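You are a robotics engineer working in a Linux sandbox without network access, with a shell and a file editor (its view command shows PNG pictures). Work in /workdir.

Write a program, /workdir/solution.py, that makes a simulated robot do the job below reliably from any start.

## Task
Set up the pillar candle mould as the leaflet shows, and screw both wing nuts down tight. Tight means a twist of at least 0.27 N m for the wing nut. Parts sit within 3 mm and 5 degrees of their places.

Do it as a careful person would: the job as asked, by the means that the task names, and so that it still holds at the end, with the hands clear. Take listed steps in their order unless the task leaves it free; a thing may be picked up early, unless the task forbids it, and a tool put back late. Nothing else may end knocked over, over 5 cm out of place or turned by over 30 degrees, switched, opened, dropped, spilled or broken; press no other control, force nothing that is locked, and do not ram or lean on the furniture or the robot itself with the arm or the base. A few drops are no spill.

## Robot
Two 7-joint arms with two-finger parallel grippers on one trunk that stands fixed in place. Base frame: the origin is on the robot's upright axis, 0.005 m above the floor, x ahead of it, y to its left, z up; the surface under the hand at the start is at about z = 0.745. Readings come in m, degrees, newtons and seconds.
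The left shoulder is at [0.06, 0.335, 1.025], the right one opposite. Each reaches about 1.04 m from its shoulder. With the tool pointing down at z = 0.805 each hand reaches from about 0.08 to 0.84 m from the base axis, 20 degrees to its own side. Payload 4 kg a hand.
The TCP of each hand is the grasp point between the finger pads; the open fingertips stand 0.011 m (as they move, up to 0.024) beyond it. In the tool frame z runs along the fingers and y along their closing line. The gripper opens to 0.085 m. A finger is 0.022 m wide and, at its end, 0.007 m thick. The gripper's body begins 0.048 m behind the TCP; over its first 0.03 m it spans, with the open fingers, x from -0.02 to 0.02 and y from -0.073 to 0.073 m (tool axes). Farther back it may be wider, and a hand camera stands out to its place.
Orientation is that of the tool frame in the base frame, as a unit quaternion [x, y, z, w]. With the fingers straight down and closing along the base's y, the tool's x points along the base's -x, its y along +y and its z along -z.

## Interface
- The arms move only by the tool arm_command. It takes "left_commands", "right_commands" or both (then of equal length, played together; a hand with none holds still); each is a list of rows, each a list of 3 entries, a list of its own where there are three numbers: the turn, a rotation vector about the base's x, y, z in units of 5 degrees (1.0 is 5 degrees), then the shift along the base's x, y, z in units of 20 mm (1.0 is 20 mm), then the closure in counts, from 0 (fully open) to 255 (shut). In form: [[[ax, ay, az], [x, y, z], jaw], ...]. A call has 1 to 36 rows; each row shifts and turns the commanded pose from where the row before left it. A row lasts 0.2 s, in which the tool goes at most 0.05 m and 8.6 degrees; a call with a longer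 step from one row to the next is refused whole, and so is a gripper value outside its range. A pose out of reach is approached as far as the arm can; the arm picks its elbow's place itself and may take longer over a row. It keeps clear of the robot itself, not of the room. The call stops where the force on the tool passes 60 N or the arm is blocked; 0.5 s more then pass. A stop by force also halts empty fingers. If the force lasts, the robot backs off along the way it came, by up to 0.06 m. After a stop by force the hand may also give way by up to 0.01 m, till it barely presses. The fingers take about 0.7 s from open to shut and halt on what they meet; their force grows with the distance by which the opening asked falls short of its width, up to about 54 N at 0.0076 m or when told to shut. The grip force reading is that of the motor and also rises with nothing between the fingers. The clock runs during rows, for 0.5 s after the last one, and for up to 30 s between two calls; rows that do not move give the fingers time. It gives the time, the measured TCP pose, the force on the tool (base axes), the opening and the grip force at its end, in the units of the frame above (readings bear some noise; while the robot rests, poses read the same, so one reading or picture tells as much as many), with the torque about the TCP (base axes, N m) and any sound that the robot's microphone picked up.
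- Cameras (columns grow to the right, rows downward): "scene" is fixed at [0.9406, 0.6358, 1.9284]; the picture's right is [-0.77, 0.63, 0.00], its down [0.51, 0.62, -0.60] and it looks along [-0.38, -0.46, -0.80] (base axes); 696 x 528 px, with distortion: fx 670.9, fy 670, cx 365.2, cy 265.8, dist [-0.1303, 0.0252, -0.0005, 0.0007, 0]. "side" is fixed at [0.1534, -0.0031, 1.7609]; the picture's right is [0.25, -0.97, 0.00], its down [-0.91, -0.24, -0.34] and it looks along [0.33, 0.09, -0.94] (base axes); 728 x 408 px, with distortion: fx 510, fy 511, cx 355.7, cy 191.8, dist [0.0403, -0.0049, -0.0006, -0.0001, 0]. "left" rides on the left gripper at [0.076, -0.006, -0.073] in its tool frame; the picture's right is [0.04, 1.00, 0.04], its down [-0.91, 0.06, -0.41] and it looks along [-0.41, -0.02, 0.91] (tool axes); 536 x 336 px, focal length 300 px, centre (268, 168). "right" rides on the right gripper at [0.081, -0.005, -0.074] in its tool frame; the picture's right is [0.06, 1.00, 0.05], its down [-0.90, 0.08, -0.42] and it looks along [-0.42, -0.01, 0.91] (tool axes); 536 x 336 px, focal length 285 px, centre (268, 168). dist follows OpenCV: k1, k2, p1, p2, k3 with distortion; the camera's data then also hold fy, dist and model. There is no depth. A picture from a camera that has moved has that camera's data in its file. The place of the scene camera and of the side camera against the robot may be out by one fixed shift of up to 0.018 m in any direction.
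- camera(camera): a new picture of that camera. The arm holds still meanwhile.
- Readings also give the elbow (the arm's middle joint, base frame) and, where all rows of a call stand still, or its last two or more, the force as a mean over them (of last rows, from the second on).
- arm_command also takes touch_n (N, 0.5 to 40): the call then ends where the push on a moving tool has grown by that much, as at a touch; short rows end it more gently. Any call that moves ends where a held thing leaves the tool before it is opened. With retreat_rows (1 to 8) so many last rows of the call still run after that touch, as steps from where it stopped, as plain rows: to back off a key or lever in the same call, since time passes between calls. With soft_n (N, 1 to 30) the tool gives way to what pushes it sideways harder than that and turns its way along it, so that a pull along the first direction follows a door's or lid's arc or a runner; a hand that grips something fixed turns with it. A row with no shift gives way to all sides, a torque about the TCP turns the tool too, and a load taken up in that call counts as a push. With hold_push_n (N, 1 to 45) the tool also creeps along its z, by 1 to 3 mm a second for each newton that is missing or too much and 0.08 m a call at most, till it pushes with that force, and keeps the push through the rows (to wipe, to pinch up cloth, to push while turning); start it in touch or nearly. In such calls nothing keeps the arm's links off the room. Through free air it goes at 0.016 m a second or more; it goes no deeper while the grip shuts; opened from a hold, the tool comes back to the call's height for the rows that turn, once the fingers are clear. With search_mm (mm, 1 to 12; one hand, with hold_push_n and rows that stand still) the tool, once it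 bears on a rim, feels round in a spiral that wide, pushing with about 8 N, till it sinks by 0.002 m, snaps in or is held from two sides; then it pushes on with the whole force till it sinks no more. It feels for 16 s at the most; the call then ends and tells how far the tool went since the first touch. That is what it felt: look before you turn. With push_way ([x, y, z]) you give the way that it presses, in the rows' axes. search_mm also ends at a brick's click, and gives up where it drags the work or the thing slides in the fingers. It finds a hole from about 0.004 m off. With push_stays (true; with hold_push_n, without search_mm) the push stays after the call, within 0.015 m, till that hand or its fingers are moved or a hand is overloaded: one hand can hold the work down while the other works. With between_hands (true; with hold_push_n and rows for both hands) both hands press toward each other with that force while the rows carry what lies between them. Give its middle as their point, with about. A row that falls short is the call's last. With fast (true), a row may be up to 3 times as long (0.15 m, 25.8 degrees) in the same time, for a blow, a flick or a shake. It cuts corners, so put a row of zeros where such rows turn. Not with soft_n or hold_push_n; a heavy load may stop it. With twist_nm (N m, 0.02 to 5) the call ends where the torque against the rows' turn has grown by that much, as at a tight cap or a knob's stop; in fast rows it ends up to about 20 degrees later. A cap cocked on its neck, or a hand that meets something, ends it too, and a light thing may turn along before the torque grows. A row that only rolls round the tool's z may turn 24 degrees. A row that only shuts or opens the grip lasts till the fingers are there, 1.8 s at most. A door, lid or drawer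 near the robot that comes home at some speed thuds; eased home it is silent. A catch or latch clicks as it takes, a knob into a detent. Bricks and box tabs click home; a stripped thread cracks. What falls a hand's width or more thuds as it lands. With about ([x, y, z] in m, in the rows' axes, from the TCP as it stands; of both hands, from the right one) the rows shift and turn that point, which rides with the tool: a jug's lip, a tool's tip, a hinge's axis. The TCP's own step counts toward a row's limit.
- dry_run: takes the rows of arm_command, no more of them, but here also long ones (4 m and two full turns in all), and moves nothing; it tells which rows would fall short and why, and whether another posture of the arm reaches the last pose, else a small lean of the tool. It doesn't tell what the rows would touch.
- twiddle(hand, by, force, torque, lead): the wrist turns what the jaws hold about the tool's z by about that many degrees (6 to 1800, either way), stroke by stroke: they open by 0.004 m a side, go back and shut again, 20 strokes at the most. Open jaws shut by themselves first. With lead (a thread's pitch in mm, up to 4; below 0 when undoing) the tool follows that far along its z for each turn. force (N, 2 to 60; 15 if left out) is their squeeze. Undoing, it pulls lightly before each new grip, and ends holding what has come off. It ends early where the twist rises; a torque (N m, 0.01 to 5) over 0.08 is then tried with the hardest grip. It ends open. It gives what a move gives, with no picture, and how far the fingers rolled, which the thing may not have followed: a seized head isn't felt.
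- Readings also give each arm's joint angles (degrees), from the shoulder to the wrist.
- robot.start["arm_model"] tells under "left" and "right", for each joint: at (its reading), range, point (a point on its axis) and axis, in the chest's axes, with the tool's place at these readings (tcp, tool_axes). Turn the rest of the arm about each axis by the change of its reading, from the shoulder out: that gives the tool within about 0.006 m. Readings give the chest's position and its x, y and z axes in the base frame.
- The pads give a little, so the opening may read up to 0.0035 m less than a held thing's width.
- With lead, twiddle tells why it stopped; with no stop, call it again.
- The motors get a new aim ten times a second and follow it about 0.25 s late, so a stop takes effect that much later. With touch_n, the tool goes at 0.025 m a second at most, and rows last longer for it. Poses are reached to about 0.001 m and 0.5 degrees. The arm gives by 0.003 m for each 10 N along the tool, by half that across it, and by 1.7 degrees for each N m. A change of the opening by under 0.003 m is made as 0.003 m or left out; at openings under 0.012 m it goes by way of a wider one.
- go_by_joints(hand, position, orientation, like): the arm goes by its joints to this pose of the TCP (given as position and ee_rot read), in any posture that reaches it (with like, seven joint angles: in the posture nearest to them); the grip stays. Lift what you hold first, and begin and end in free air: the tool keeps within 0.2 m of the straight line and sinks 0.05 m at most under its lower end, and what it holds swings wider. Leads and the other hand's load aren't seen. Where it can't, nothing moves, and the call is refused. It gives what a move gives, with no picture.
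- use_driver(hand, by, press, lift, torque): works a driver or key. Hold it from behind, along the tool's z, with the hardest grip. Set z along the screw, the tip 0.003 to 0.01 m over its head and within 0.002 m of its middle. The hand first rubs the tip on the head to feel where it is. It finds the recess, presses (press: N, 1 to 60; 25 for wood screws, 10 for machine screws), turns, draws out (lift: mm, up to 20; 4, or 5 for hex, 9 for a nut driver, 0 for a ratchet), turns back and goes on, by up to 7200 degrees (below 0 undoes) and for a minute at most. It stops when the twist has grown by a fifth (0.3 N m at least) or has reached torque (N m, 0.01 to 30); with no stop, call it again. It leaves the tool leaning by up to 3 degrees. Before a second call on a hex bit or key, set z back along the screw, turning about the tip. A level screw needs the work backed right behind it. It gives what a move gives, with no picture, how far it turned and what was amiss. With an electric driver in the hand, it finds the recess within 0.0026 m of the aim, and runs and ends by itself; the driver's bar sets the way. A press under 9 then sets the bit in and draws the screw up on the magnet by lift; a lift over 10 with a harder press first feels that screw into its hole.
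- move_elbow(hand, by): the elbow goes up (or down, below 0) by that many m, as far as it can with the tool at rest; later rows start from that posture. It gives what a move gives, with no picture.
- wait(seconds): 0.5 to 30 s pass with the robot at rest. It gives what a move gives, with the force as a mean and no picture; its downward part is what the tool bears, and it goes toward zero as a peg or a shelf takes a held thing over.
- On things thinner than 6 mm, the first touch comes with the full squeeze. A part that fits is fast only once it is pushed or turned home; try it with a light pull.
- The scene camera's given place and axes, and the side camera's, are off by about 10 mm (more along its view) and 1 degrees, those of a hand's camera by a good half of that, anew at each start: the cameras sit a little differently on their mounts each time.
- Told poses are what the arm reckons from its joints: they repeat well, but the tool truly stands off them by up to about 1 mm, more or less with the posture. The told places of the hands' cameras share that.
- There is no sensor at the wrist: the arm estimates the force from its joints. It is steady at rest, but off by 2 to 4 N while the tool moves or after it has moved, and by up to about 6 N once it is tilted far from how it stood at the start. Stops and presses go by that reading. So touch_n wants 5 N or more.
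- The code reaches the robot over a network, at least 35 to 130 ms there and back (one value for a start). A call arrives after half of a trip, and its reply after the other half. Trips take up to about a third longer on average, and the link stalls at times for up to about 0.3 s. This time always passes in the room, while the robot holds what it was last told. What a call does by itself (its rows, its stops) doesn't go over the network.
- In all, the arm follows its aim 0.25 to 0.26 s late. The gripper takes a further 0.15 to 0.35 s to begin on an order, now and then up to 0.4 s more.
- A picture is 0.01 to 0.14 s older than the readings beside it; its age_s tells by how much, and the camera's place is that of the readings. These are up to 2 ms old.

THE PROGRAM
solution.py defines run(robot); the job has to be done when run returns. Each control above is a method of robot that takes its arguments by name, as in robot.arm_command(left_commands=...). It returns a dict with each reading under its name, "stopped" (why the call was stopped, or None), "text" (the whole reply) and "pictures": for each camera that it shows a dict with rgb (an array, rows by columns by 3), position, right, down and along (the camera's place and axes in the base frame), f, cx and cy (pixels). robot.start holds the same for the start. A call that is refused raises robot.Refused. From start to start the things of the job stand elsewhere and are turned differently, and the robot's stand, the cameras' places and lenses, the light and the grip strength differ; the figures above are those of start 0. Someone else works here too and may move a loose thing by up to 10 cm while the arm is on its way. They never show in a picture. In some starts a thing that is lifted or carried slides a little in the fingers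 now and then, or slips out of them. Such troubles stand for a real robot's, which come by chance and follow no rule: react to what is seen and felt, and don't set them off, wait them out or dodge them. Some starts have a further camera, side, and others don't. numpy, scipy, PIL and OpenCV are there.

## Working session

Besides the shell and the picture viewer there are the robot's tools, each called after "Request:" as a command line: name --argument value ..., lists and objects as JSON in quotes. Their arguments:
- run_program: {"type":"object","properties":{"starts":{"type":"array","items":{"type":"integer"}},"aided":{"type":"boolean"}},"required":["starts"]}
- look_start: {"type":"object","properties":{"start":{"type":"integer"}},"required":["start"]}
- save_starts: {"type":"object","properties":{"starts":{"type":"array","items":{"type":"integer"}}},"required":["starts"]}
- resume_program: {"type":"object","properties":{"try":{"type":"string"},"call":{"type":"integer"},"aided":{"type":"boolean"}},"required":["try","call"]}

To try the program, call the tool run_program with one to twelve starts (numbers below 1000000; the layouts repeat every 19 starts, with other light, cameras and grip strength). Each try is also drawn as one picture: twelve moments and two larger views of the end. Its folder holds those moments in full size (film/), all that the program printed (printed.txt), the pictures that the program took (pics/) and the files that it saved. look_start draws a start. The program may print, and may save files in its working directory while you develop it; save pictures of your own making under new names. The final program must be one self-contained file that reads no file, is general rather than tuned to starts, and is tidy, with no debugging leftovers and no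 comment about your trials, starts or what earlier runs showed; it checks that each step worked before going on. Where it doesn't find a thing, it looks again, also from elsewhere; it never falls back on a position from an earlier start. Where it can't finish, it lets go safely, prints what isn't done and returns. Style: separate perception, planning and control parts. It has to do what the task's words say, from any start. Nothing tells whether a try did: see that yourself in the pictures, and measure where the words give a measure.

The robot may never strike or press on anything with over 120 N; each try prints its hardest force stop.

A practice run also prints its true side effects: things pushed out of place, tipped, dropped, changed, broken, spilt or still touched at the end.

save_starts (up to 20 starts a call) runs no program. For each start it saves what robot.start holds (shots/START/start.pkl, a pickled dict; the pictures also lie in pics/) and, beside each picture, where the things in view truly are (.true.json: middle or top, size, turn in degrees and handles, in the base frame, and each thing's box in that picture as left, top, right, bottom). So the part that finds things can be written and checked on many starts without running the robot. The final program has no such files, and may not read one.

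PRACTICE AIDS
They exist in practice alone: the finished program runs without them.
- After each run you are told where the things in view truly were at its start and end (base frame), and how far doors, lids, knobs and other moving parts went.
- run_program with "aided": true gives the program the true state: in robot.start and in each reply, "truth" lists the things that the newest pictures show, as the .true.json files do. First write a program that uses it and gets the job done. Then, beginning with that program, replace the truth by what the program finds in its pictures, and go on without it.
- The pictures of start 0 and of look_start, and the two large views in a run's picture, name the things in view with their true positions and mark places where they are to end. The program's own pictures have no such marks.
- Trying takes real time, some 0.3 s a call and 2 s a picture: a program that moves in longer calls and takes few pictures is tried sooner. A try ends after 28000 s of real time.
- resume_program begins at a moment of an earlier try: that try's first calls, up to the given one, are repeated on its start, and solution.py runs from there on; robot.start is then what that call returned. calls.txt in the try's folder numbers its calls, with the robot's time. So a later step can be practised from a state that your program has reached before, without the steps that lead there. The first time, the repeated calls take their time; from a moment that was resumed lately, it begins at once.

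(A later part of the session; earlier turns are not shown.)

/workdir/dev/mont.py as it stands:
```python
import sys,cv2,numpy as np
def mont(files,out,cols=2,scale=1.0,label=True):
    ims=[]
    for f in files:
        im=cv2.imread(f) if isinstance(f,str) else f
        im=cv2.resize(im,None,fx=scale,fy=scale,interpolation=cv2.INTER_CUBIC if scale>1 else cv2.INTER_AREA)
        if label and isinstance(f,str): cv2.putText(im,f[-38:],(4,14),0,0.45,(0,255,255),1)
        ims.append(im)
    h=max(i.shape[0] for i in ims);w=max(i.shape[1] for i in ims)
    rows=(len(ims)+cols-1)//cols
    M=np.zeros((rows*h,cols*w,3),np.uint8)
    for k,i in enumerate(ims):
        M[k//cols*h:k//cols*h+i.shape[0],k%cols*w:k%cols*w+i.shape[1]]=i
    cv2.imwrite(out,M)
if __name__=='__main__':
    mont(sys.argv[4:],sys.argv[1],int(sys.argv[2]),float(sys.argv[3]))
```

```bash
cd /workdir && cat dev/src/d4_scene.py dev/src/b_shape.py
```

```text
TABLE_HEIGHT, TALLEST = 0.745, 0.145
GROUNDS = ("table", "board")
SURE = 0.6


def refit(views, body, others, reaches=(14, 7, 4, 3, 2, 2)):
    fit([(view, body) for view in views], [body.belief], others, reaches)
    return body


class Scene:
    """What is known of the table and the things on it. Mounted parts, by kind and seat, ride with the base."""

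    def __init__(self, survey, base):
        self.survey, self.base = survey, base
        self.scale, self.loose, self.mounted, self.sticks, self.doubted = 1.0, [], {}, [], []
        self.measure([])

    def measure(self, close_ups):
        """Calibrates the cameras on the base and then finds the furniture."""
        self.scale *= calibrate(self.survey + close_ups, self.base)
        if close_ups:
            self.scale *= calibrate(self.survey + close_ups, self.base, pads=True)
        self.kit, self.table = make_kit(self.scale), Table(self.survey, self.base.pose[2, 3])
        self.leaflet = find_leaflet(self.survey, self.base)[0]

    def mould(self):
        return [self.base, *self.mounted.values()]

    def things(self, but=None):
        things = [*self.mould(), self.leaflet, *self.sticks, *self.loose]
        return [body for body in things if body is not but]

    def obstacles(self, but=None, headroom=0.0):
        """All that a hand must keep clear of. The table's left end, with a shelf beyond it, counts as a wall."""
        return [barrier("table", (-1, 2), (-2, 2), (0, self.table.height + headroom)), *self.table.boards,
                barrier("wall", (-1, 2), (self.table.left_end + 0.03, 2), (0, 3)), *self.things(but)]

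    def free_seats(self, kind):
        return [seat for seat in range(len(kind.seats)) if (kind.name, seat) not in self.mounted]

    def loose_of(self, kind):
        return [part for part in self.loose if part.kind == kind.name]

    def missing(self, kind):
        return len(self.free_seats(kind)) > len(self.loose_of(kind))

    def doubt(self, part):
        """Forgets a loose part; what shows in its place counts for less from now on."""
        self.loose.remove(part)
        self.doubted.append(part.middle)

    def _best(self, kind, views, others, region, enough, doubted=()):
        found = []
        for lie in kind.lies:
            found += [(value - sum(0.1 for place in doubted if np.linalg.norm(place - body.middle) < 0.03), body)
                      for value, body in search(kind, [lie], views, self.table, others, region)]
            found.sort(key=lambda result: -result[0])
            if found and found[0][0] > enough:
                break
        return found

    def take_stock(self, views, region, least):
        """Adds the missing parts that the views show over this region of the plan with at least this merit."""
        region = region & self.table.top & ~Plan.footprint([self.leaflet])
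        for kind in map(self.kit.get, ("band", "bar", "half", "pin", "nut")):
            if kind.screwed and self.table.wood and not self.sticks:
                self.sticks = [find_sticks(self.survey, self.table.wood, self.things())[0]]
            while self.missing(kind):
                found = self._best(kind, views, self.things(), region, SURE, self.doubted)
                if not found or found[0][0] < least:
                    break
                self.loose.append(kind.body(kind.levelled(found[0][1].pose)))

    def relocate(self, part, views):
        """The loose part as close views show it at or near its place, with its merit."""
        def rated(pose, *reaches):
            body = refit(views, kind.body(pose, 15, 15), others, *reaches)
            return merit(views, body, self.table, others), body

        kind, others = self.kit[part.kind], self.things(part)
        for board in self.table.boards + self.sticks:
            board.belief.renew(board.pose, (2, 2, 0.1), (0.02, 0.02, 0.4))
            refit(views, board, self.things())
        found = [rated(part.pose)]
        if found[0][0] < SURE + 0.1:
            found += [result for result in self._best(kind, views, others, Plan.around(part.middle, 0.014), SURE + 0.1)
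                      if np.linalg.norm(result[1].middle - part.middle) < 0.02]
            pose = max(found, key=lambda result: result[0])[1].pose
            found += [rated(pose @ about(kind.shape.middle, turn(axis, np.degrees(way / kind.shape.radius))),
                            (7, 5, 3, 2, 2)) for axis in (X, Y, Z) for way in (-5 * MM, 5 * MM)]
        best, body = max(found, key=lambda result: result[0])
        return best, kind.body(kind.levelled(body.pose))

    def confirm(self, part, view, earlier):
        """Corrects the part's pose by a view from just over it; tells whether it is still in its place."""
        kind, others = self.kit[part.kind], self.things(part)
        body = refit([view], kind.body(part.pose, (3, 3, 0.5), 1), others)
        if (np.linalg.norm(body.middle - part.middle) > 4 * MM
                or agreement([view], body, others) < 0.5 * agreement(earlier, part, others)):
            return False
        fit([(each, body) for each in (view, *earlier)], [body.belief, *(each.stance for each in earlier)], others,
            reaches=(4, 3, 2, 2))
        twist = twist_of(inverse(part.pose) @ body.pose)
        part.belief.pose = part.pose @ nudge(twist * [1, 1, 1, 0, 0, 1]) if tilt_of(part.pose) < 0.1 else body.pose
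        return True

    def follow_mould(self, views, held=()):
        """Follows the mould, which is loose on the table; tells whether the views show it."""
        belief, others = self.base.belief, [*self.things(), *held]
        last = shift(Z * (self.table.height - belief.pose[2, 3])) @ belief.pose

        def starts():
            yield last
            turned = [last @ turn(Z, yaw) for yaw in range(-60, 61, 3)]
            yield from (pose for _, pose in scan(views, self.base, turned, 0.12, 3 * MM, held)[:3])

        for pose in starts():
            belief.renew(pose, (8, 8, 0.4), (0.03, 0.03, 5))
            fit(list(itertools.product(views, self.mould())), [belief], others, reaches=(8, 6, 4, 3, 2, 2))
            if agreement(views, self.base, others) > 0.35:
                return True
        belief.pose = last
        return False

    def follow_load(self, view, load):
        """The held part as the view shows it, for it may have slid or swung between the pads."""
        def rated(pose, place, angle):
            body = refit([view], load.at(pose, place, angle, held=True), self.things())
            return agreement([view], body, self.things()), body

        kept = rated(load.pose, (1, 0.3, 0.3), (0.5, 1, 1))
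        moved = max((rated(shift(Z * slide * MM) @ turn(Y, swung) @ load.pose, (10, 0.3, 10), (0.5, 10, 1))
                     for slide in (0, -8, 8, 18) for swung in (0, -12, 12)), key=lambda result: result[0])
        best, body = moved if moved[0] > kept[0] + 0.06 else kept
        return body if best > 0.25 else load

    def follow_nut(self, view, seat, expected):
        """The pose of the nut on a stud, which is expected at about this height and yaw."""
        kind, stud = self.kit["nut"], self.base.pose @ self.kit["nut"].seats[seat]
        height = np.clip(expected[2, 3], self.bar_top(), stud[2, 3] + 3 * MM)
        pose = pose_of((swing(expected[:3, 2], Z) @ expected)[:3, :3], [*stud[:2, 3], height])
        others = self.things(self.mounted["nut", seat])
        best = 0.3, pose
        for yaw in sorted(range(-90, 90, 15), key=abs):
            nut = kind.body(pose @ turn(Z, yaw), (0.4, 0.4, 1), (0.1, 0.1, 10))
            refit([view], nut, others, (7, 4, 3, 2, 2))
            best = max(best, (agreement([view], nut, others), nut.pose), key=lambda result: result[0])
            if best[0] > SURE:
                break
        return best[1]

    def bar_top(self):
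        return self.base.pose[2, 3] + BAR_TOP * self.scale * MM

    def mount(self, kind, seat, pose):
        """Notes that a part stands upright in a seat, at this pose."""
        local = inverse(self.base.pose) @ pose
        local = about(apply(local, kind.shape.middle), swing(local[:3, 2], Z)) @ local
        self.mounted[kind.name, seat] = Body(kind.name, kind.shape.moved(local), self.base.belief)

    def check_seat(self, part, views):
        """Counts the part as mounted if the views show it properly in a free seat, and tells whether they do."""
        kind, others = self.kit[part.kind], self.things(part)
        body, middle = refit(views, kind.body(part.pose, 4, 3), others), shift(kind.shape.middle)
        for seat, same in itertools.product(self.free_seats(kind), kind.symmetries):
            pose = kind.levelled(body.pose) @ same
            distance, angle = apart(self.base.pose @ kind.seats[seat] @ middle, pose @ middle)
            if distance < 2.5 * MM and angle < 4 and agreement(views, body, others) > 0.35:
                self.loose.remove(part)
                self.mount(kind, seat, pose)
                return True
        return False


class Shape:
    """A union of convex solids, with the edges that show in a picture. Built in millimetres."""

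    def __init__(self, step):
        self.step = step
        self.planes, self.starts, self.corners = np.zeros((0, 4)), [], []
        self.skin, self.bounds, self.middle, self.radius = np.zeros((0, 3)), np.zeros((2, 3)), np.zeros(3), 0.0
        self.points, self.tangents = np.zeros((0, 3)), np.zeros((0, 3))
        self.rods = np.zeros((0, 5))

    def _along(self, a, b, ends):
        count = max(1, int(np.ceil(np.linalg.norm(b - a) / self.step - 0.01)))
        at = np.linspace(0, 1, count + 1) if ends else (np.arange(count) + 0.5) / count
        return a + at[:, None] * (b - a)

    def _measured(self):
        self.bounds = np.array([self.skin.min(axis=0), self.skin.max(axis=0)])
        self.middle = self.bounds.mean(axis=0)
        self.radius = np.linalg.norm(self.skin - self.middle, axis=1).max()
        return self

    def solid(self, low, high):
        """The convex solid between two matching rings of corners."""
        planes = ConvexHull(np.r_[low, high]).equations
        planes = planes[np.unique(planes.round(4) + 0.0, axis=0, return_index=True)[1]]
        self.starts.append(len(self.planes))
        self.corners.append(np.r_[low, high] * MM)
        self.planes = np.r_[self.planes, planes * [1, 1, 1, MM]]
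        for first, second in ((low, np.roll(low, 1, 0)), (high, np.roll(high, 1, 0)), (low, high)):
            self.skin = np.vstack([self.skin] + [self._along(a, b, True)[1:] * MM for a, b in zip(first, second)])
        return self._measured()

    def lines(self, starts, ends):
        for a, b in zip(np.asarray(starts, float), np.asarray(ends, float)):
            points = self._along(a, b, False)
            self.points = np.r_[self.points, points * MM]
            self.tangents = np.r_[self.tangents, np.tile(unit(b - a), (len(points), 1))]
        return self

    def loop(self, corners):
        return self.lines(corners, np.roll(corners, 1, 0))

    def prism(self, low, high):
        return self.solid(low, high).loop(low).loop(high).lines(low, high)

    def circle(self, x, radius, z):
        points = ring(radius, 0, max(10, int(2 * np.pi * radius / self.step)))
        self.tangents = np.r_[self.tangents, unit(np.cross(Z, points))]
        self.points = np.r_[self.points, (points + [x, 0, z]) * MM]
        return self

    def rod(self, x, radii, heights):
        """An upright cylinder or cone, whose outline depends on the view."""
        low, high = np.c_[[x, x], [0, 0], heights, radii].astype(float)
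        places = self._along(low, high, False) * MM
        slope = (radii[1] - radii[0]) / (heights[1] - heights[0])
        self.rods = np.r_[self.rods, np.c_[places, np.full(len(places), slope)]]
        return self.solid(*(ring(r, z, 12) + X * x for r, z in zip(radii, heights)))

    def scaled(self, factor):
        other = copy.copy(self)
        other.planes, other.rods = self.planes * [1, 1, 1, factor], self.rods * ([factor] * 4 + [1])
        other.corners = [corners * factor for corners in self.corners]
        other.skin, other.points = self.skin * factor, self.points * factor
        return other._measured()

    def moved(self, pose):
        """The shape after a shift and a turn about the upright."""
        other = copy.copy(self)
        other.planes = self.planes @ inverse(pose)
        other.rods = np.c_[apply(pose, self.rods[:, :3]), self.rods[:, 3:]]
        other.corners = [apply(pose, corners) for corners in self.corners]
        other.skin, other.points = apply(pose, self.skin), apply(pose, self.points)
        other.tangents = self.tangents @ pose[:3, :3].T
        return other._measured()

    def distance(self, points, cap):
        """The least distance of the points from the shape, at most cap; below 0 inside it."""
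        near = points[((points > self.bounds[0] - cap) & (points < self.bounds[1] + cap)).all(axis=1)]
        if not len(near):
            return cap
        heights = near @ self.planes[:, :3].T + self.planes[:, 3]
        return min(cap, np.maximum.reduceat(heights, self.starts, axis=1).min())

    def hides(self, eye, points, grown):
        """Which points the shape, grown by so much, hides from the eye."""
        rays, middle = points - eye, self.middle - eye
        hidden = (rays @ middle) ** 2 > (rays * rays).sum(axis=1) * (middle @ middle - (self.radius + abs(grown)) ** 2)
        if hidden.any():
            rates = rays[hidden] @ self.planes[:, :3].T + 1e-12
            meets = (grown - self.planes[:, 3] - self.planes[:, :3] @ eye) / rates
            enters = np.maximum.reduceat(np.where(rates < 0, meets, 0), self.starts, axis=1)
            leaves = np.minimum.reduceat(np.where(rates > 0, meets, 1), self.starts, axis=1)
            hidden[hidden] = (enters < leaves).any(axis=1)
        return hidden

    def edges_from(self, eye):
        """Points and directions of the edges that show from the eye."""
        points, tangents = [self.points], [self.tangents]
        axis, radius, slope = self.rods[:, :3], self.rods[:, 3:4], self.rods[:, 4:]
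        level = (eye - axis) * [1, 1, 0]
        cos = (radius + slope * (eye[2] - axis[:, 2:])) / (np.linalg.norm(level, axis=1, keepdims=True) + 1e-9)
        shown = abs(cos[:, 0]) < 0.95
        for sign in (-1, 1):
            out = unit(level) * cos + sign * np.cross(Z, unit(level)) * np.sqrt(np.clip(1 - cos ** 2, 0, 1))
            points.append((axis + radius * out)[shown])
            tangents.append(unit(Z + slope * out)[shown])
        points, tangents = np.vstack(points), np.vstack(tangents)
        shown = ~self.hides(eye, points, -0.08 * MM)
        return points[shown], tangents[shown]

    def sketch_from(self, eye):
        """A few of the edge points that show from about this side."""
        return sketch(self, tuple(np.round(unit(eye - self.middle) * 7)))


@lru_cache(maxsize=4000)
def sketch(shape, side):
    points, tangents = shape.edges_from(shape.middle + unit(np.array(side)) * (0.2 + 2 * shape.radius))
    few = np.unique(np.linspace(0, len(points) - 1, 60).astype(int))
    return points[few], tangents[few]


def ring(radius, z, count, start=0.0):
    return np.array([heading(start + 360 * i / count) * radius + Z * z for i in range(count)])


def oblong(xs, ys, z):
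    """The corners of a level rectangle; a single number stands for a span about 0."""
    (x0, x1), (y0, y1) = ((-v / 2, v / 2) if np.isscalar(v) else v for v in (xs, ys))
    return np.array([[x0, y0, z], [x1, y0, z], [x1, y1, z], [x0, y1, z]], float)


def block(xs, ys, zs):
    return oblong(xs, ys, zs[0]), oblong(xs, ys, zs[1])
```

```bash
cd /workdir && sed -n 60,259p dev/src/d1_fit.py; cat dev/src/d3_find.py
```

```text
def camera_pose(picture):
    axes = Rotation.from_matrix(np.c_[picture["right"], picture["down"], picture["along"]]).as_matrix()
    return pose_of(axes, picture["position"])


class View:
    """A picture of a hand's camera. The mount is the camera's pose on the tool, the stance the tool's."""

    def __init__(self, picture, mount, width):
        self.rgb, self.mount = picture["rgb"], mount
        self.focal, self.centre = picture["f"], np.array([picture["cx"], picture["cy"]]) - 0.5
        self.stance = Belief(camera_pose(picture) @ inverse(mount.prior), 0.4, 0.06)
        self.fingers = Body("fingers", fingers(width), Belief(np.eye(4)), held=True)
        rows, columns = np.indices(self.rgb.shape[:2])
        rise = np.linalg.inv(self.lens)[2]
        self.downward = columns * rise[0] + rows * rise[1] + rise[2] < -0.1

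    @property
    def pose(self):
        return self.stance.pose @ self.mount.pose

    @property
    def lens(self):
        """From a ray in the base frame's axes to its pixel, in homogeneous form."""
        return np.r_[np.c_[np.eye(2) * self.focal, self.centre], [Z]] @ self.pose[:3, :3].T

    def pose_of(self, body):
        return self.stance.pose @ body.pose if body.held else body.pose

    def project(self, points):
        local = apply(inverse(self.pose), points)
        depth = np.maximum(local[..., 2], 1e-3)
        return local[..., :2] / depth[..., None] * self.focal + self.centre, depth

    def frames(self, pixels, margin=3):
        return ((pixels > margin) & (pixels < np.array(self.rgb.shape[1::-1]) - 1 - margin)).all(axis=-1)

    def shows(self, points, others):
        """Which points are in the picture and not behind the other bodies."""
        shown = self.frames(self.project(points)[0])
        for other in others:
            local = inverse(self.pose_of(other))
            shown[shown] = ~other.shape.hides(apply(local, self.pose[:3, 3]), apply(local, points[shown]),
                                              HALO.get(other.kind, 0.3) * MM)
        return shown

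    def silhouette(self, bodies, grown=0):
        """Which pixels the bodies cover."""
        mask = np.zeros(self.rgb.shape[:2], np.uint8)
        for body in bodies:
            for corners in body.shape.corners:
                pixels, depth = self.project(apply(self.pose_of(body), corners))
                if depth.min() > 0.01:
                    cv2.fillConvexPoly(mask, cv2.convexHull(np.round(pixels).astype(np.int32)), 1)
        return cv2.dilate(mask, disc(grown)) > 0

    def outline(self, body, others=()):
        """The body's edge points that show: places, pixels and the edges' normals in the picture."""
        pose = self.pose_of(body)
        points, tangents = body.shape.edges_from(apply(inverse(pose), self.pose[:3, 3]))
        points, tangents = apply(pose, points), tangents @ pose[:3, :3].T
        pixels, depth = self.project(points)
        along = self.project(points + tangents * 1e-4)[0] - pixels
        shown = np.linalg.norm(along, axis=1) * depth / self.focal > 0.3e-4
        shown &= self.shows(points, [other for other in (*others, self.fingers) if other is not body])
        return points[shown], pixels[shown], unit(along[shown]) @ np.array([[0, 1], [-1, 0]])

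    def find_edges(self, pixels, normals, reach):
        """For each pixel the way along its normal to the likeliest edge, and that edge's clarity (0 to 1)."""
        if not len(pixels):
            return np.zeros(0), np.zeros(0)
        steps = np.arange(-reach - 1.5, reach + 1.6, 0.5)
        places = pixels[:, None] + steps[:, None] * normals[:, None]
        sideways = (normals @ np.array([[0, 1.5], [-1.5, 0]]))[:, None]
        profile = sum(sample(smoothed(self), places + k * sideways) for k in (-1, 0, 1)) / 3
        slope = np.linalg.norm(profile[:, 4:] - profile[:, :-4], axis=2)
        before, here, after = slope[:, :-2], slope[:, 1:-1], slope[:, 2:]
        offsets = steps[3:-3] + 0.25 * (after - before) / np.maximum(2 * here - before - after, 1e-6)
        floor = 4 + 0.06 * profile.mean(axis=(1, 2))[:, None]
        clarity = np.where((here >= before) & (here > after), np.clip(1 - floor / (here + 1e-6), 0, 1), 0)
        merit = clarity * here ** 0.3 * np.exp(-1.5 * (steps[3:-3] / reach) ** 2)
        best = np.arange(len(pixels)), merit.argmax(axis=1)
        return np.where(clarity[best] > 0, offsets[best], 0), clarity[best]


@lru_cache(maxsize=12)
def smoothed(view):
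    return cv2.GaussianBlur(view.rgb.astype(np.float32), (0, 0), 0.6)


def sample(image, pixels):
    return cv2.remap(image, pixels.astype(np.float32), None, cv2.INTER_LINEAR, borderMode=cv2.BORDER_REPLICATE)


@lru_cache(maxsize=10)
def edge_maps(view):
    """For each of eight directions, how near each pixel is to a clear edge with that normal."""
    image = smoothed(view)
    gx, gy = (cv2.Sobel(image, -1, dx, 1 - dx, scale=1 / 8) for dx in (1, 0))
    cos, sin = (cv2.GaussianBlur(term.sum(axis=2), (0, 0), 0.7) for term in (gx * gx - gy * gy, 2 * gx * gy))
    strength, angle = np.sqrt((gx * gx + gy * gy).sum(axis=2)), np.arctan2(sin, cos) / 2
    pixels, normals = np.indices(angle.shape)[::-1].transpose(1, 2, 0), np.dstack([np.cos(angle), np.sin(angle)])
    crest = (strength >= sample(strength, pixels + normals)) & (strength >= sample(strength, pixels - normals))
    clarity = crest * np.clip(1.3 - 1.3 * (2.5 + 0.03 * image.mean(axis=2)) / (strength + 1e-6), 0, 1)
    maps = np.zeros((8, *angle.shape), np.float32)
    for i in range(8):
        own = clarity * np.clip(1.6 - abs((angle * 8 / np.pi - i + 4) % 8 - 4), 0, 1)
        maps[i, 1:-1, 1:-1] = np.max([share * cv2.dilate(own, disc(radius))
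                                      for radius, share in enumerate((1, 0.85, 0.5, 0.2))], axis=0)[1:-1, 1:-1]
    return maps - 0.6 * maps.mean(axis=0)


def disc(radius):
    return cv2.getStructuringElement(cv2.MORPH_ELLIPSE, (2 * int(radius) + 1,) * 2)


def lattice(reach, step):
    """The points of a square grid about the origin."""
    line = np.arange(-(reach // step), reach // step + 1) * step
    return np.stack(np.meshgrid(line, line), axis=-1).reshape(-1, 2)


def edge_support(view, columns, rows, normals):
    """The evidence that edges with these normals pass through the pixels, summed along the last axis."""
    maps = edge_maps(view)
    _, height, width = maps.shape
    layers = np.round(np.arctan2(normals[:, 1], normals[:, 0]) * 8 / np.pi).astype(np.int32) % 8
    columns, rows = (np.clip(at + 0.5, 0, size - 1).astype(np.int32) for at, size in ((columns, width), (rows, height)))
    return maps.take((layers * height + rows) * width + columns).sum(axis=-1)


def match_edges(view, pixels, normals, reach):
    """As View.find_edges; beyond a reach of 8 pixels the outline is first slid as a whole."""
    if reach <= 8 or len(pixels) < 10:
        return view.find_edges(pixels, normals, min(reach, 8))
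    slides, few = lattice(reach, 2), slice(None, None, len(pixels) // 150 + 1)
    support = edge_support(view, *(pixels[few].T[:, None] + slides.T[..., None]), normals[few])
    support = ndimage.gaussian_filter(support.reshape(int(np.sqrt(len(slides))), -1), 0.8).ravel()
    slide = slides[(support * (1 - 0.15 * (slides ** 2).sum(axis=1) / reach ** 2)).argmax()]
    miss, clarity = view.find_edges(pixels + slide, normals, 6)
    return miss + normals @ slide, clarity


def fit(sightings, free, others=(), reaches=(8, 5, 3, 2, 2), sized=None):
    """Moves the free beliefs until the bodies' edges lie on those in the pictures.

    sightings are pairs of a view and a body. The body given as sized may also grow or
    shrink; the factor by which it did is returned.
    """
    column = {belief: slice(6 * i, 6 * i + 6) for i, belief in enumerate(free)}
    count, growth = 6 * len(free) + 1, 1.0
    for reach in reaches:
        rows, misses, weights = [], [], []
        for view, body in sightings:
            points, pixels, normals = view.outline(body, others)
            miss, clarity = match_edges(view, pixels, normals, reach)
            depth = view.project(points)[1]
            pull = np.c_[normals * view.focal, -((pixels - view.centre) * normals).sum(axis=1)]
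            pull = pull / depth[:, None] @ view.pose[:3, :3].T
            links = [(view.mount, view.pose, -1), (body.belief, view.pose_of(body), 1)]
            if not body.held:
                links.append((view.stance, view.stance.pose, -1))
            row = np.zeros((len(points), count))
            for belief, pose, sign in links:
                if belief in column:
                    axes = pose[:3, :3] @ belief.pose[:3, :3].T
                    row[:, column[belief]] = sign * np.c_[pull @ axes, np.cross(points - pose[:3, 3], pull) @ axes]
            if body is sized:
                row[:, -1] = ((points - body.pose[:3, 3]) * pull).sum(axis=1)
            rows.append(row)
            misses.append(miss)
            weights.append(clarity * min(1.0, 120 / (len(points) + 1)))
        rows, misses, weights = np.vstack(rows), np.concatenate(misses), np.concatenate(weights)
        stiffness = np.concatenate([belief.doubt() for belief in free] + [[0.05]]) ** -2
        drift = np.concatenate([belief.drift() for belief in free] + [[0]])
        change = np.zeros(count)
        for spread in np.geomspace(reach, max(0.5, reach / 5), 5):
            trust = weights / (1 + ((misses - rows @ change) / spread) ** 2) ** 1.5
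            change = np.linalg.solve((rows.T * trust) @ rows + np.diag(stiffness),
                                     (rows.T * trust) @ misses - stiffness * drift)
        for belief in free:
            belief.correct(change[column[belief]])
        if sized:
            sized.shape = sized.shape.scaled(1 + change[-1])
            growth *= 1 + change[-1]
    return growth


def agreement(views, body, others=()):
    """The share of the body's visible edges that the pictures bear out."""
    found = total = 0.0
    for view in views:
        _, pixels, normals = view.outline(body, others)
        miss, clarity = view.find_edges(pixels, normals, 3)
        found += (np.minimum(1, 2 * clarity) * np.exp(-0.5 * miss ** 2)).sum()
        total += len(miss)
    return found / (total + 10)


LEVEL = (0.03, 0.03, 30)


def scan(views, model, poses, reach, step, others=()):
    """Slides the model over the level about each pose; gives the support and place for each, best first."""
    offsets = lattice(reach, step) @ np.eye(2, 3)
    support, counts = np.zeros((len(poses), len(offsets))), np.full(len(poses), 8)
    for view in views:
        eye, lens, free = view.pose[:3, 3], view.lens, unknown_pixels(view, tuple(others), 0)
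        slides = (lens @ offsets.T).astype(np.float32)[..., None]
        for i, pose in enumerate(poses):
            points, tangents = model.shape.sketch_from((eye - pose[:3, 3]) @ pose[:3, :3])
            rays, leads = lens @ (apply(pose, points) - eye).T, lens @ pose[:3, :3] @ tangents.T
            pixels = rays[:2] / np.maximum(rays[2], MM)
            along = leads[:2] - pixels * leads[2]
            shown = view.frames(pixels.T) & (np.hypot(*along) > 0.3 * view.focal)
            shown[shown] = free[pixels[1, shown].astype(int), pixels[0, shown].astype(int)]
            u, v, depth = rays[:, None, shown].astype(np.float32) + slides
            support[i] += edge_support(view, u / depth, v / depth, np.c_[-along[1], along[0]][shown])
            counts[i] += shown.sum()
    results = [(row.max() / count, shift(offsets[row.argmax()]) @ pose) for row, count, pose in zip(support, counts, poses)]
    return sorted(results, key=lambda result: -result[0])


@lru_cache(maxsize=24)
def unknown_pixels(view, known, margin):
    return ~view.silhouette(known, margin) & ~view.silhouette([view.fingers], 6)


def find_base(views, height):
    """The mould's base, roughly, as the blue patch that its edges fit best."""
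    model, found = Body("base", base_shape(), None), []
    for view in views:
        blue = cv2.morphologyEx(seen_as("blue", [view], height).astype(np.uint8), cv2.MORPH_CLOSE, disc(8))
        _, _, sizes, middles = cv2.connectedComponentsWithStats(cv2.morphologyEx(blue, cv2.MORPH_OPEN, disc(15)))
        for middle in middles[1:][sizes[1:, cv2.CC_STAT_AREA] * Plan.STEP ** 2 > 0.008]:
            place = np.r_[Plan.places(middle[::-1]), height]
            poses = [shift(place + (place - view.pose[:3, 3]) * farther) @ turn(Z, yaw)
                     for farther in (0, 0.06) for yaw in range(0, 180, 4)]
            base = model.at(scan([view], model, poses, 0.036, 0.003)[0][1], 50, LEVEL)
            fit([(view, base)], [base.belief], reaches=(5, 3, 2))
            found.append((agreement([view], base), base))
    merit, base = max(found, key=lambda pair: pair[0], default=(0, None))
    return base if merit > 0.45 else None


def calibrate(views, base, pads=False):
    """Fits the cameras' mounts and the base's pose and size to all views; gives the factor of the size."""
    views = [view for view in views if len(view.outline(base)[0]) > 100]
    free = [base.belief, *{view.mount: None for view in views}]
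    sightings = [(view, base) for view in views]
    growth = fit(sightings, free, reaches=(40, 20, 10, 6, 4), sized=base)
    sightings += [(view, view.fingers) for view in views if pads]
    return growth * fit(sightings, free + [view.stance for view in views], reaches=(7, 5, 3, 2, 2), sized=base)


def find_fixture(views, model, poses, reach, step, others):
    """A thing that stands level within reach of one of the poses, and how well the pictures bear it out."""
    body = model.at(scan(views, model, poses, reach, step, others)[0][1], (50, 50, 0.5), LEVEL)
    fit([(view, body) for view in views], [body.belief], others, reaches=(6, 4, 3, 2))
    return body, agreement(views, body, others)


def find_leaflet(views, base):
    poses = [shift(base.pose[:3, 3] + [ahead, aside, 0]) @ turn(Z, yaw)
             for ahead in (0.14, 0.26) for aside in (-0.12, 0, 0.12) for yaw in np.arange(-15, 15.1, 1.5)]
    return find_fixture(views, Body("leaflet", leaflet_shape(), None), poses, 0.061, 0.004, [base])


def find_sticks(views, board, others):
    sides, found = np.ptp(board.shape.bounds, axis=0)[:2] / MM, []
    for quarter in range(4):
        model = Body("sticks", sticks_shape(*np.roll(sides, quarter)), None)
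        found.append(find_fixture(views, model, [board.pose @ turn(Z, 90 * quarter)], 6.1 * MM, MM, others))
    return max(found, key=lambda result: result[1])


def plain_pixels(view, area, leeway):
    """The pixels whose colour is like most of those in the area."""
    colours = tints(view)[area][::5]
    if len(colours) < 30:
        return area
    usual = abs(colours - np.median(colours, axis=0)) < [0.08, 0.08, 0.3]
    colours = colours[usual.all(axis=1)] if usual.all(axis=1).sum() > 10 else colours
    off = tints(view) - colours.mean(axis=0)
    return (off @ np.linalg.inv(np.cov(colours.T) + np.diag(leeway) ** 2) * off).sum(axis=2) < 16


@lru_cache(maxsize=12)
def oddities(view, table):
    """The pixels over the table that have neither its colour nor that of a board in their place."""
    clear = ~view.silhouette([view.fingers], 6)
    odd = clear & table.seen_in(view)
    bare = odd & ~view.silhouette(table.boards, 4)
    odd &= ~plain_pixels(view, bare & materials(view)["table"], (0.01, 0.01, 0.07))
    for board in table.boards:
        whole = view.silhouette([board], 4)
        inner = cv2.erode(whole.astype(np.uint8), disc(12)) > 0
        odd &= ~(whole & plain_pixels(view, inner & clear, (0.012, 0.012, 0.06)))
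    return cv2.morphologyEx(odd.astype(np.uint8), cv2.MORPH_OPEN, disc(1)) > 0


def unexplained(views, table, above, known):
    """The cells of the plan over which, so far above the table, most views show something unknown."""
    odd, seen = np.zeros(Plan.SIZE), np.zeros(Plan.SIZE)
    for view in views:
        unknown = unknown_pixels(view, tuple(known), 3)
        flat = Plan.laid_flat(view, oddities(view, table) & unknown, table.height + above).astype(np.uint8)
        near = cv2.dilate(cv2.morphologyEx(flat, cv2.MORPH_OPEN, disc(2)), disc((6 * MM + above / 2) / Plan.STEP)) > 0
        odd += near
        seen += near | Plan.laid_flat(view, unknown, table.height + above)
    return odd > 0.55 * seen


def overlap(views, body, table, others):
    """How well the body's silhouette matches what is odd at and about it, from 0 to 1."""
    both = either = 0
    for view in views:
        free = unknown_pixels(view, tuple(other for other in others if other is not body), 3)
        margin = min(30, 0.015 * view.focal / view.project(body.middle)[1])
        own, odd = view.silhouette([body]) & free, oddities(view, table) & view.silhouette([body], margin) & free
        both, either = both + (own & odd).sum(), either + (own | odd).sum()
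    return both / (either + 20)


def plausible(views, body, table, others):
    """Whether the body rests on something, is not sunk into anything and is not mostly hidden."""
    solids = [table.slab, *table.boards, *others]
    shown, whole = (sum(len(view.outline(body, hiding)[0]) for view in views) for hiding in (others, ()))
    return (shown > 0.4 * whole and touches(body.shape, body.pose, solids, 6 * MM)
            and not touches(body.shape, body.pose, solids, -5 * MM))


def merit(views, body, table, others):
    """How surely the body is there, from 0 to 1."""
    evidence = 0.7 * agreement(views, body, others) + 0.3 * overlap(views, body, table, others)
    return evidence if plausible(views, body, table, others) else evidence / 2


def search(kind, lies, views, table, others, region):
    """Candidates for a part whose middle is over the region of the plan, as (merit, body), best first."""
    tile, model, rough = 0.04, kind.body(None), []
    for rest in map(kind.resting, lies):
        above = apply(rest, kind.shape.middle)[2] + BOARD * MM / 2
        places = Plan.places(np.argwhere(region & unexplained(views, table, above, others)))
        radius = np.linalg.norm(apply(rest, kind.shape.skin)[:, :2], axis=1).max()
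        period = min([apart(same, np.eye(4))[1] for same in kind.symmetries[1:]
                      if tilt_of(rest @ same @ inverse(rest)) < 1], default=360)
        for place in np.unique(np.round(places / tile), axis=0) * tile:
            middle = np.r_[place, table.height + above]
            near = sorted((view for view in views if view.shows(middle + ring(tile / 2, 0, 4), [view.fingers]).all()),
                          key=lambda view: np.linalg.norm(view.pose[:3, 3] - middle))[:2]
            for ground in {table.ground(middle + corner) for corner in ring(tile * 0.7, 0, 8)} if near else ():
                poses = [shift([*place, ground]) @ turn(Z, yaw) @ rest
                         for yaw in np.arange(0, period, np.degrees(6 * MM / radius))]
                rough += scan(near, model, poses, tile / 2 + MM, 2.5 * MM, others)[:1]
    found = []
    for _, pose in sorted(rough, key=lambda result: -result[0])[:12]:
        body = kind.body(pose, (20, 20, 3), 15)
        fit([(view, body) for view in views], [body.belief], others, reaches=(5, 3, 2, 2))
        found.append((merit(views, body, table, others), body))
    return sorted(found, key=lambda result: -result[0])
```

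```bash
cd /workdir && ls runs/025_start30/ov | tail -14; python3 dev/mont.py view/a.png 5 1.3 $(ls runs/025_start30/ov/*.jpg | tail -15)
```

```text
0190_029_reloc.jpg
0190_030_reloc.jpg
0195_031_seat.jpg
0195_032_seat.jpg
0195_033_seat.jpg
0201_034_reloc.jpg
0201_035_reloc.jpg
0206_036_confirm.jpg
0215_037_reloc.jpg
0215_038_reloc.jpg
0219_039_confirm.jpg
0232_040_reloc.jpg
0232_041_reloc.jpg
log.txt
```

View /workdir/view/a.png

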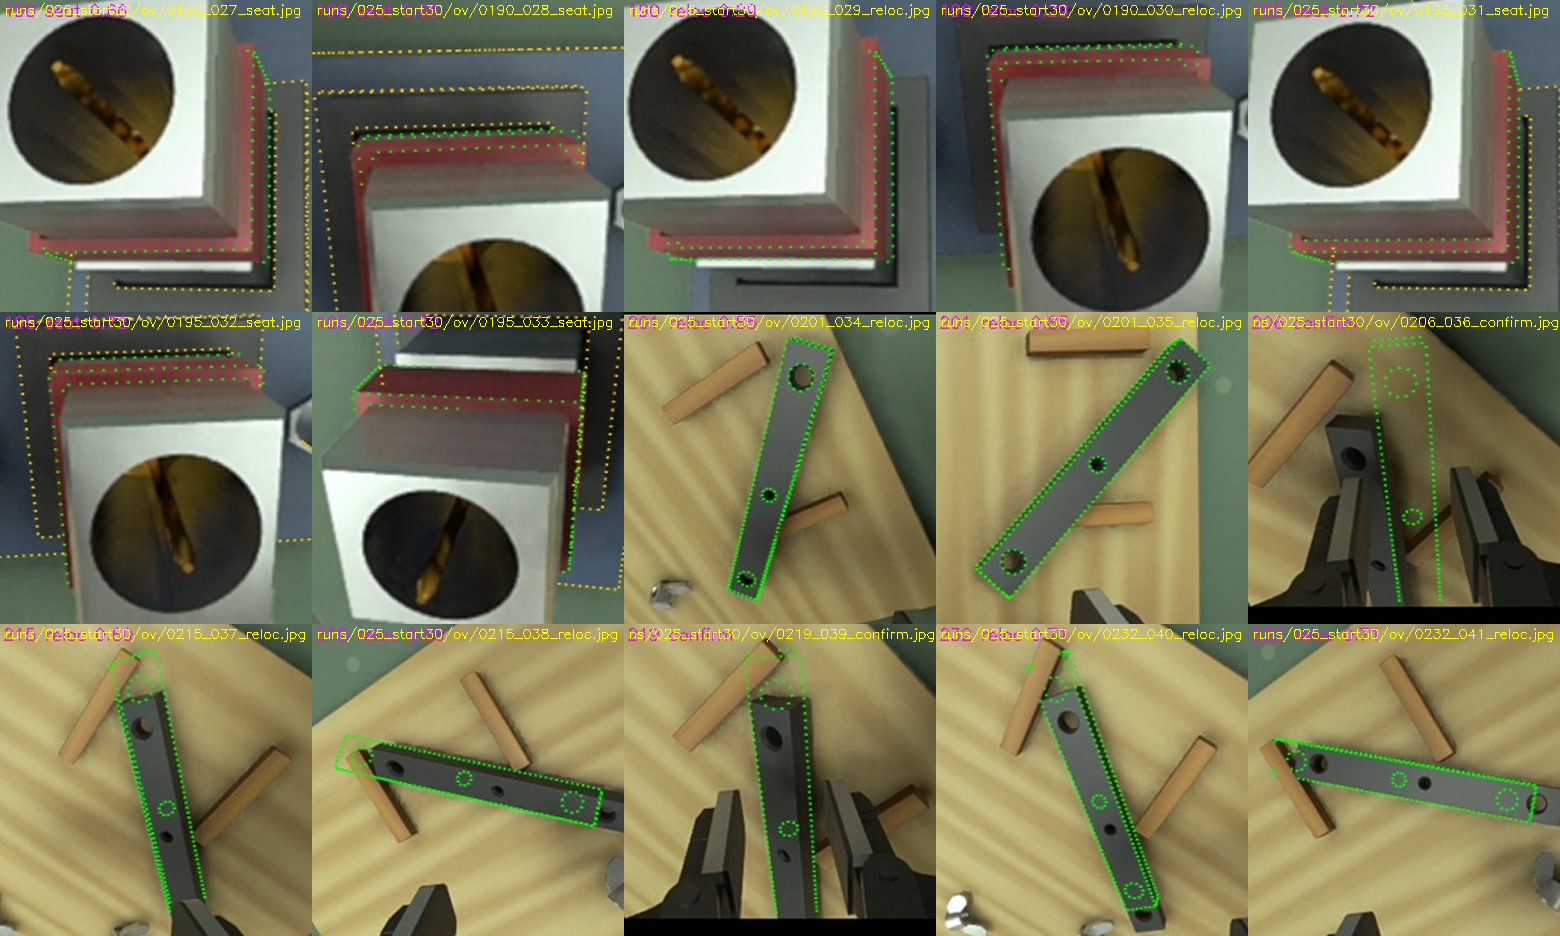

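```bash
cd /workdir && sed -n 2,33p runs/025_start25/ov/log.txt | cut -c1-190; echo ....35; grep -n "stroke\|tight" runs/025_start35/ov/log.txt | cut -c1-260
```

```text
#58 116s relocate pin 0.84 2 moved [0.8 -1.3 0.6] err [0.7 0.4 1.6] t0/0
#58 116s plan left w3.7 lean 0>0 seat 0 to [492.1 52.8 759.6] t0 0s
#64 124s confirm True 0.83 [-0.3 -0.2 0.2] err [0.4 0.2 1.7] t0/0
#67 129s pick w3.5 [-0.1 0.2 -0.3]
#72 140s load pin 0.83 [-1.8 0.1 14.8] [-0.1 3.2 0.] err [-1.5 0.8 3.8] t3/0
#72 140s mould True 0.74 [0.1 0.4 -0.] -0.1 err [-0.3 -0.3 -1.3]
#77 145s load pin 0.79 [0.5 -0.1 -0.1] [-0. -0.4 0.] err [-0.8 0.9 3.8] t1/3
#77 145s mould True 0.80 [0.3 -0.2 -0.] -0.0 err [-0.3 -0. -1.3]
#79 148s feel True [0.2 -0.8 11.4] f [1.5 0.3 0.9]
#82 150s load pin 0.79 [0.4 -0.1 0.] [-0. -0.1 0.] err [-0.6 -0.4 6.3] t0/3
#82 150s mould True 0.81 [-0.3 0.2 0.1] 0.0 err [-0.3 -0.4 -1.2]
#84 152s feel True [-0.2 -0.1 13.8] f [0.2 0.7 0.3]
#85 169s GROPE ['the left tool went since the first touch: [0.0089, -0.002, -0.002]']
#86 170s feel True [1.7 -0.7 11.8] f [0.8 -0.8 0.1]
#89 172s load pin 0.74 [-1.4 0.9 2.5] [0.3 -6.5 0.] err [0.1 -1.1 3.6] t7/7
#89 172s mould True 0.81 [-0. 0.4 -0.] -0.1 err [-0.7 -0.5 -1.3]
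#94 177s load pin 0.75 [0.1 -0. -0.] [-0.1 -0.1 -0.] err [-0.2 -0.5 3.6] t0/1
#94 177s mould True 0.79 [-0. -0.5 0.1] 0.1 err [-0.3 -0.4 -1.2]
#96 180s feel True [0.4 -1. 7.5] f [0.9 -0.3 0.2]
#97 197s GROPE ['the left tool went since the first touch: [0.0007, -0.0002, -0.0003]']
#98 198s feel True [-0.2 0.1 7.4] f [0.8 -1.2 1.5]
Setback: the pin does not go into its seat.
#103 211s feel True [1.3 -0.2 5.4] f [-0.2 0. 1.]
#113 221s relocate pin 0.83 2 moved [-0.9 1.1 -0.5] err [-0.5 -0.8 1.2] t0/0
#113 221s plan left w3.7 lean 0>0 seat 0 to [491.7 52.7 759.6] t0 0s
#119 228s confirm True 0.83 [0.3 0.3 0.1] err [-0.2 -0.5 1.3] t0/0
#122 233s pick w3.5 [0.4 0.2 0.]
#127 245s load pin 0.87 [1.2 -0. -0.1] [-0. -0.7 -0.] err [0.7 -0.6 1.4] t1/0
#127 245s mould True 0.79 [0.1 -0.2 -0.] -0.0 err [-0.2 -0.2 -1.3]
#129 248s feel True [0. -0.3 5.7] f [-1.5 0.3 1.]
#141 260s seat True pin 0.84 [-0.4 0.8 0.4] err [-0.7 -1. -0.] t0/0 mould True 0.82 [-0.1 0. -0.] 0.2 err [-0.2 -0.3 -1.3]
A pin is in its seat.
....35
61:#283 482s stroke -0>90 w3.5>3.5 sunk 0.2 nut 0.79 [0.3 -0.4 0.3] gap 6.4 err [0.1 0.1 -0.4] mould True 0.76 [-0.5 -0.2 0.3] 0.2 | 4/-.01 6/-.15
62:#292 496s stroke -90>90 w3.5>3.5 sunk 0.7 nut 0.79 [-0.2 0.1 -0.3] gap 5.9 err [-0.1 0.2 -1.] mould True 0.83 [0.3 -0.5 -0.1] 0.2 | 4/-.05 6/-.07
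63:#301 509s stroke -91>89 w3.5>3.5 sunk 0.5 nut 0.80 [0.1 0.4 -0.] gap 5.3 err [-0. 0.5 -0.7] mould True 0.83 [0. -0.2 -0.1] -0.2 | 4/-.06 6/-.09
64:#310 522s stroke -91>89 w3.5>3.5 sunk 0.6 nut 0.79 [-0.2 0.1 0.] gap 4.8 err [-0.2 0.6 -0.3] mould True 0.84 [0.2 -0.1 -0.] -0.0 | 6/-.11 8/-.01
65:#319 536s stroke -91>89 w3.5>3.5 sunk 0.5 nut 0.79 [0.4 0.3 -0.] gap 4.2 err [0.2 -0.1 -0.9] mould True 0.85 [-0.3 -0.2 -0.1] -0.1 | 6/-.10 6/.00
66:#328 549s stroke -92>88 w3.5>3.5 sunk 0.5 nut 0.81 [0.2 0.3 0.1] gap 3.7 err [0.4 0.2 -0.4] mould True 0.84 [-0.1 -0.1 0.] -0.2 | 5/-.09 7/.03
67:#337 562s stroke -91>88 w3.5>3.5 sunk 0.6 nut 0.80 [-0.1 0.2 0.1] gap 3.0 err [-0.7 0.4 0.] mould True 0.85 [0.1 -0. 0.1] -0.2 | 6/-.08 6/.02
68:#346 575s stroke -92>88 w3.5>3.5 sunk 0.5 nut 0.80 [0.1 0. -0.1] gap 2.4 err [-0.6 0.5 -0.6] mould True 0.85 [-0. -0.1 -0.1] -0.0 | 6/.13 7/-.06
69:#356 593s stroke -92>87 w3.5>3.5 sunk 0.5 nut 0.79 [-0.2 -0. 0.] gap 1.8 err [-0.8 0.4 -0.2] mould True 0.85 [0.1 0.1 0.] -0.0 | 19/-.10 30/-.10 27/-.04
70:#366 612s stroke -92>88 w3.5>3.5 sunk 0.5 nut 0.79 [0.2 0.2 -0.1] gap 1.2 err [-0.6 0.7 -0.9] mould True 0.85 [-0.1 -0.3 -0.1] -0.0 | 21/-.01 29/-.01 28/-.10
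71:#376 631s stroke -92>87 w3.5>3.5 sunk 0.6 nut 0.75 [-0.2 -0.2 0.1] gap 0.6 err [0.2 0.5 -0.4] mould True 0.85 [0.1 0.1 0.1] 0.1 | 21/-.03 31/-.02 27/-.03
72:#395 660s stroke -93>95 w3.5>3.5 sunk 1.1 nut 0.76 [0.1 -0.1 -0.] gap 0.0 err [0.4 0.5 -0.] mould True 0.85 [-0.2 0.1 -0.] -0.0 | 20/-.03 29/-.01 1/-.02S 21/-.35 29/-.21 34/.04 32/-.07 34/.23 35/.56 34/.30 33/.29 31/.51
73:A wing nut is tight.
93:#486 810s stroke -0>90 w3.5>3.5 sunk 0.2 nut 0.77 [0.4 -0.2 -0.] gap 6.5 err [-0.1 -0. -0.5] mould True 0.83 [-0.4 0.2 -0.2] 0.0 | 2/-.17 5/-.17 4/.00
94:#496 825s stroke -90>89 w3.5>3.5 sunk 0.7 nut 0.84 [-0.4 0.1 -0.3] gap 6.0 err [-0.5 0.1 -1.2] mould True 0.80 [0.4 -0. -0.2] 0.1 | 4/-.12 9/-.11 6/-.07
95:#506 839s stroke -91>89 w3.5>3.5 sunk 0.4 nut 0.85 [0.1 0.1 0.1] gap 5.3 err [-0.4 0.2 -0.7] mould True 0.80 [-0.1 -0.2 0.3] 0.0 | 4/-.17 7/-.17 8/-.08
96:#516 853s stroke -92>88 w3.5>3.5 sunk 0.3 nut 0.83 [0.3 -0.1 0.1] gap 4.7 err [-0.1 0. -0.2] mould True 0.77 [-0.3 -0.1 0.1] -0.0 | 4/-.11 7/-.11 8/.06
97:#526 867s stroke -92>88 w3.5>3.5 sunk 0.8 nut 0.83 [-0.1 -0.2 0.1] gap 4.0 err [-0.2 -0.2 -0.8] mould True 0.77 [0. 0.1 0.1] -0.1 | 3/-.06 7/-.06 6/-.11
98:#536 882s stroke -93>87 w3.5>3.5 sunk 0.6 nut 0.82 [-0.2 0.1 -0.1] gap 3.4 err [-0.4 -0.1 -0.5] mould True 0.77 [0.1 -0.2 -0.1] -0.2 | 4/-.04 6/-.05 4/-.08
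99:#545 894s stroke -93>87 w3.5>3.5 sunk 0.5 nut 0.84 [0. -0.1 0.2] gap 2.8 err [-0.4 -0.2 0.1] mould True 0.77 [-0.1 0. 0.2] -0.0 | 5/-.02 5/.03
100:#554 908s stroke -93>87 w3.5>3.5 sunk 0.9 nut 0.83 [-0.4 -0.1 0.] gap 2.2 err [-0.7 0.6 -0.5] mould True 0.79 [0.3 0.2 -0.] -0.0 | 6/-.06 5/-.18
101:#565 925s stroke -93>87 w3.5>3.5 sunk 0.7 nut 0.83 [0.3 -0.2 -0.1] gap 1.6 err [-0.5 0.4 -0.2] mould True 0.79 [-0.3 0.1 -0.1] 0.0 | 16/-.03 24/-.01 28/-.02 27/.04
102:#576 943s stroke -93>86 w3.5>3.5 sunk 0.7 nut 0.83 [0. 0.3 0.1] gap 1.1 err [-0.4 0.8 -0.7] mould True 0.79 [0.1 -0.3 0.1] 0.1 | 14/-.04 24/-.05 28/-.04 29/-.12
103:#587 964s stroke -94>86 w3.5>3.5 sunk 0.7 nut 0.83 [0.1 0. 0.1] gap 0.5 err [-0.4 0.8 -0.3] mould True 0.78 [-0.1 -0.1 0.] -0.0 | 14/-.22 24/-.22 29/-.21 29/-.04
104:#606 991s stroke -94>96 w3.5>3.5 sunk 0.9 nut 0.82 [0.2 0.4 -0.2] gap -0.1 err [-0.1 0.1 -0.1] mould True 0.80 [-0.1 -0.2 -0.2] 0.2 | 14/-.05 24/-.05 30/-.06 -0/-.13S 19/-.02 26/.10 30/-.24 29/.02 27/.15 28/.36 29/.55 28/.44
105:A wing nut is tight.
106:The mould is set up and both wing nuts are tight.
```

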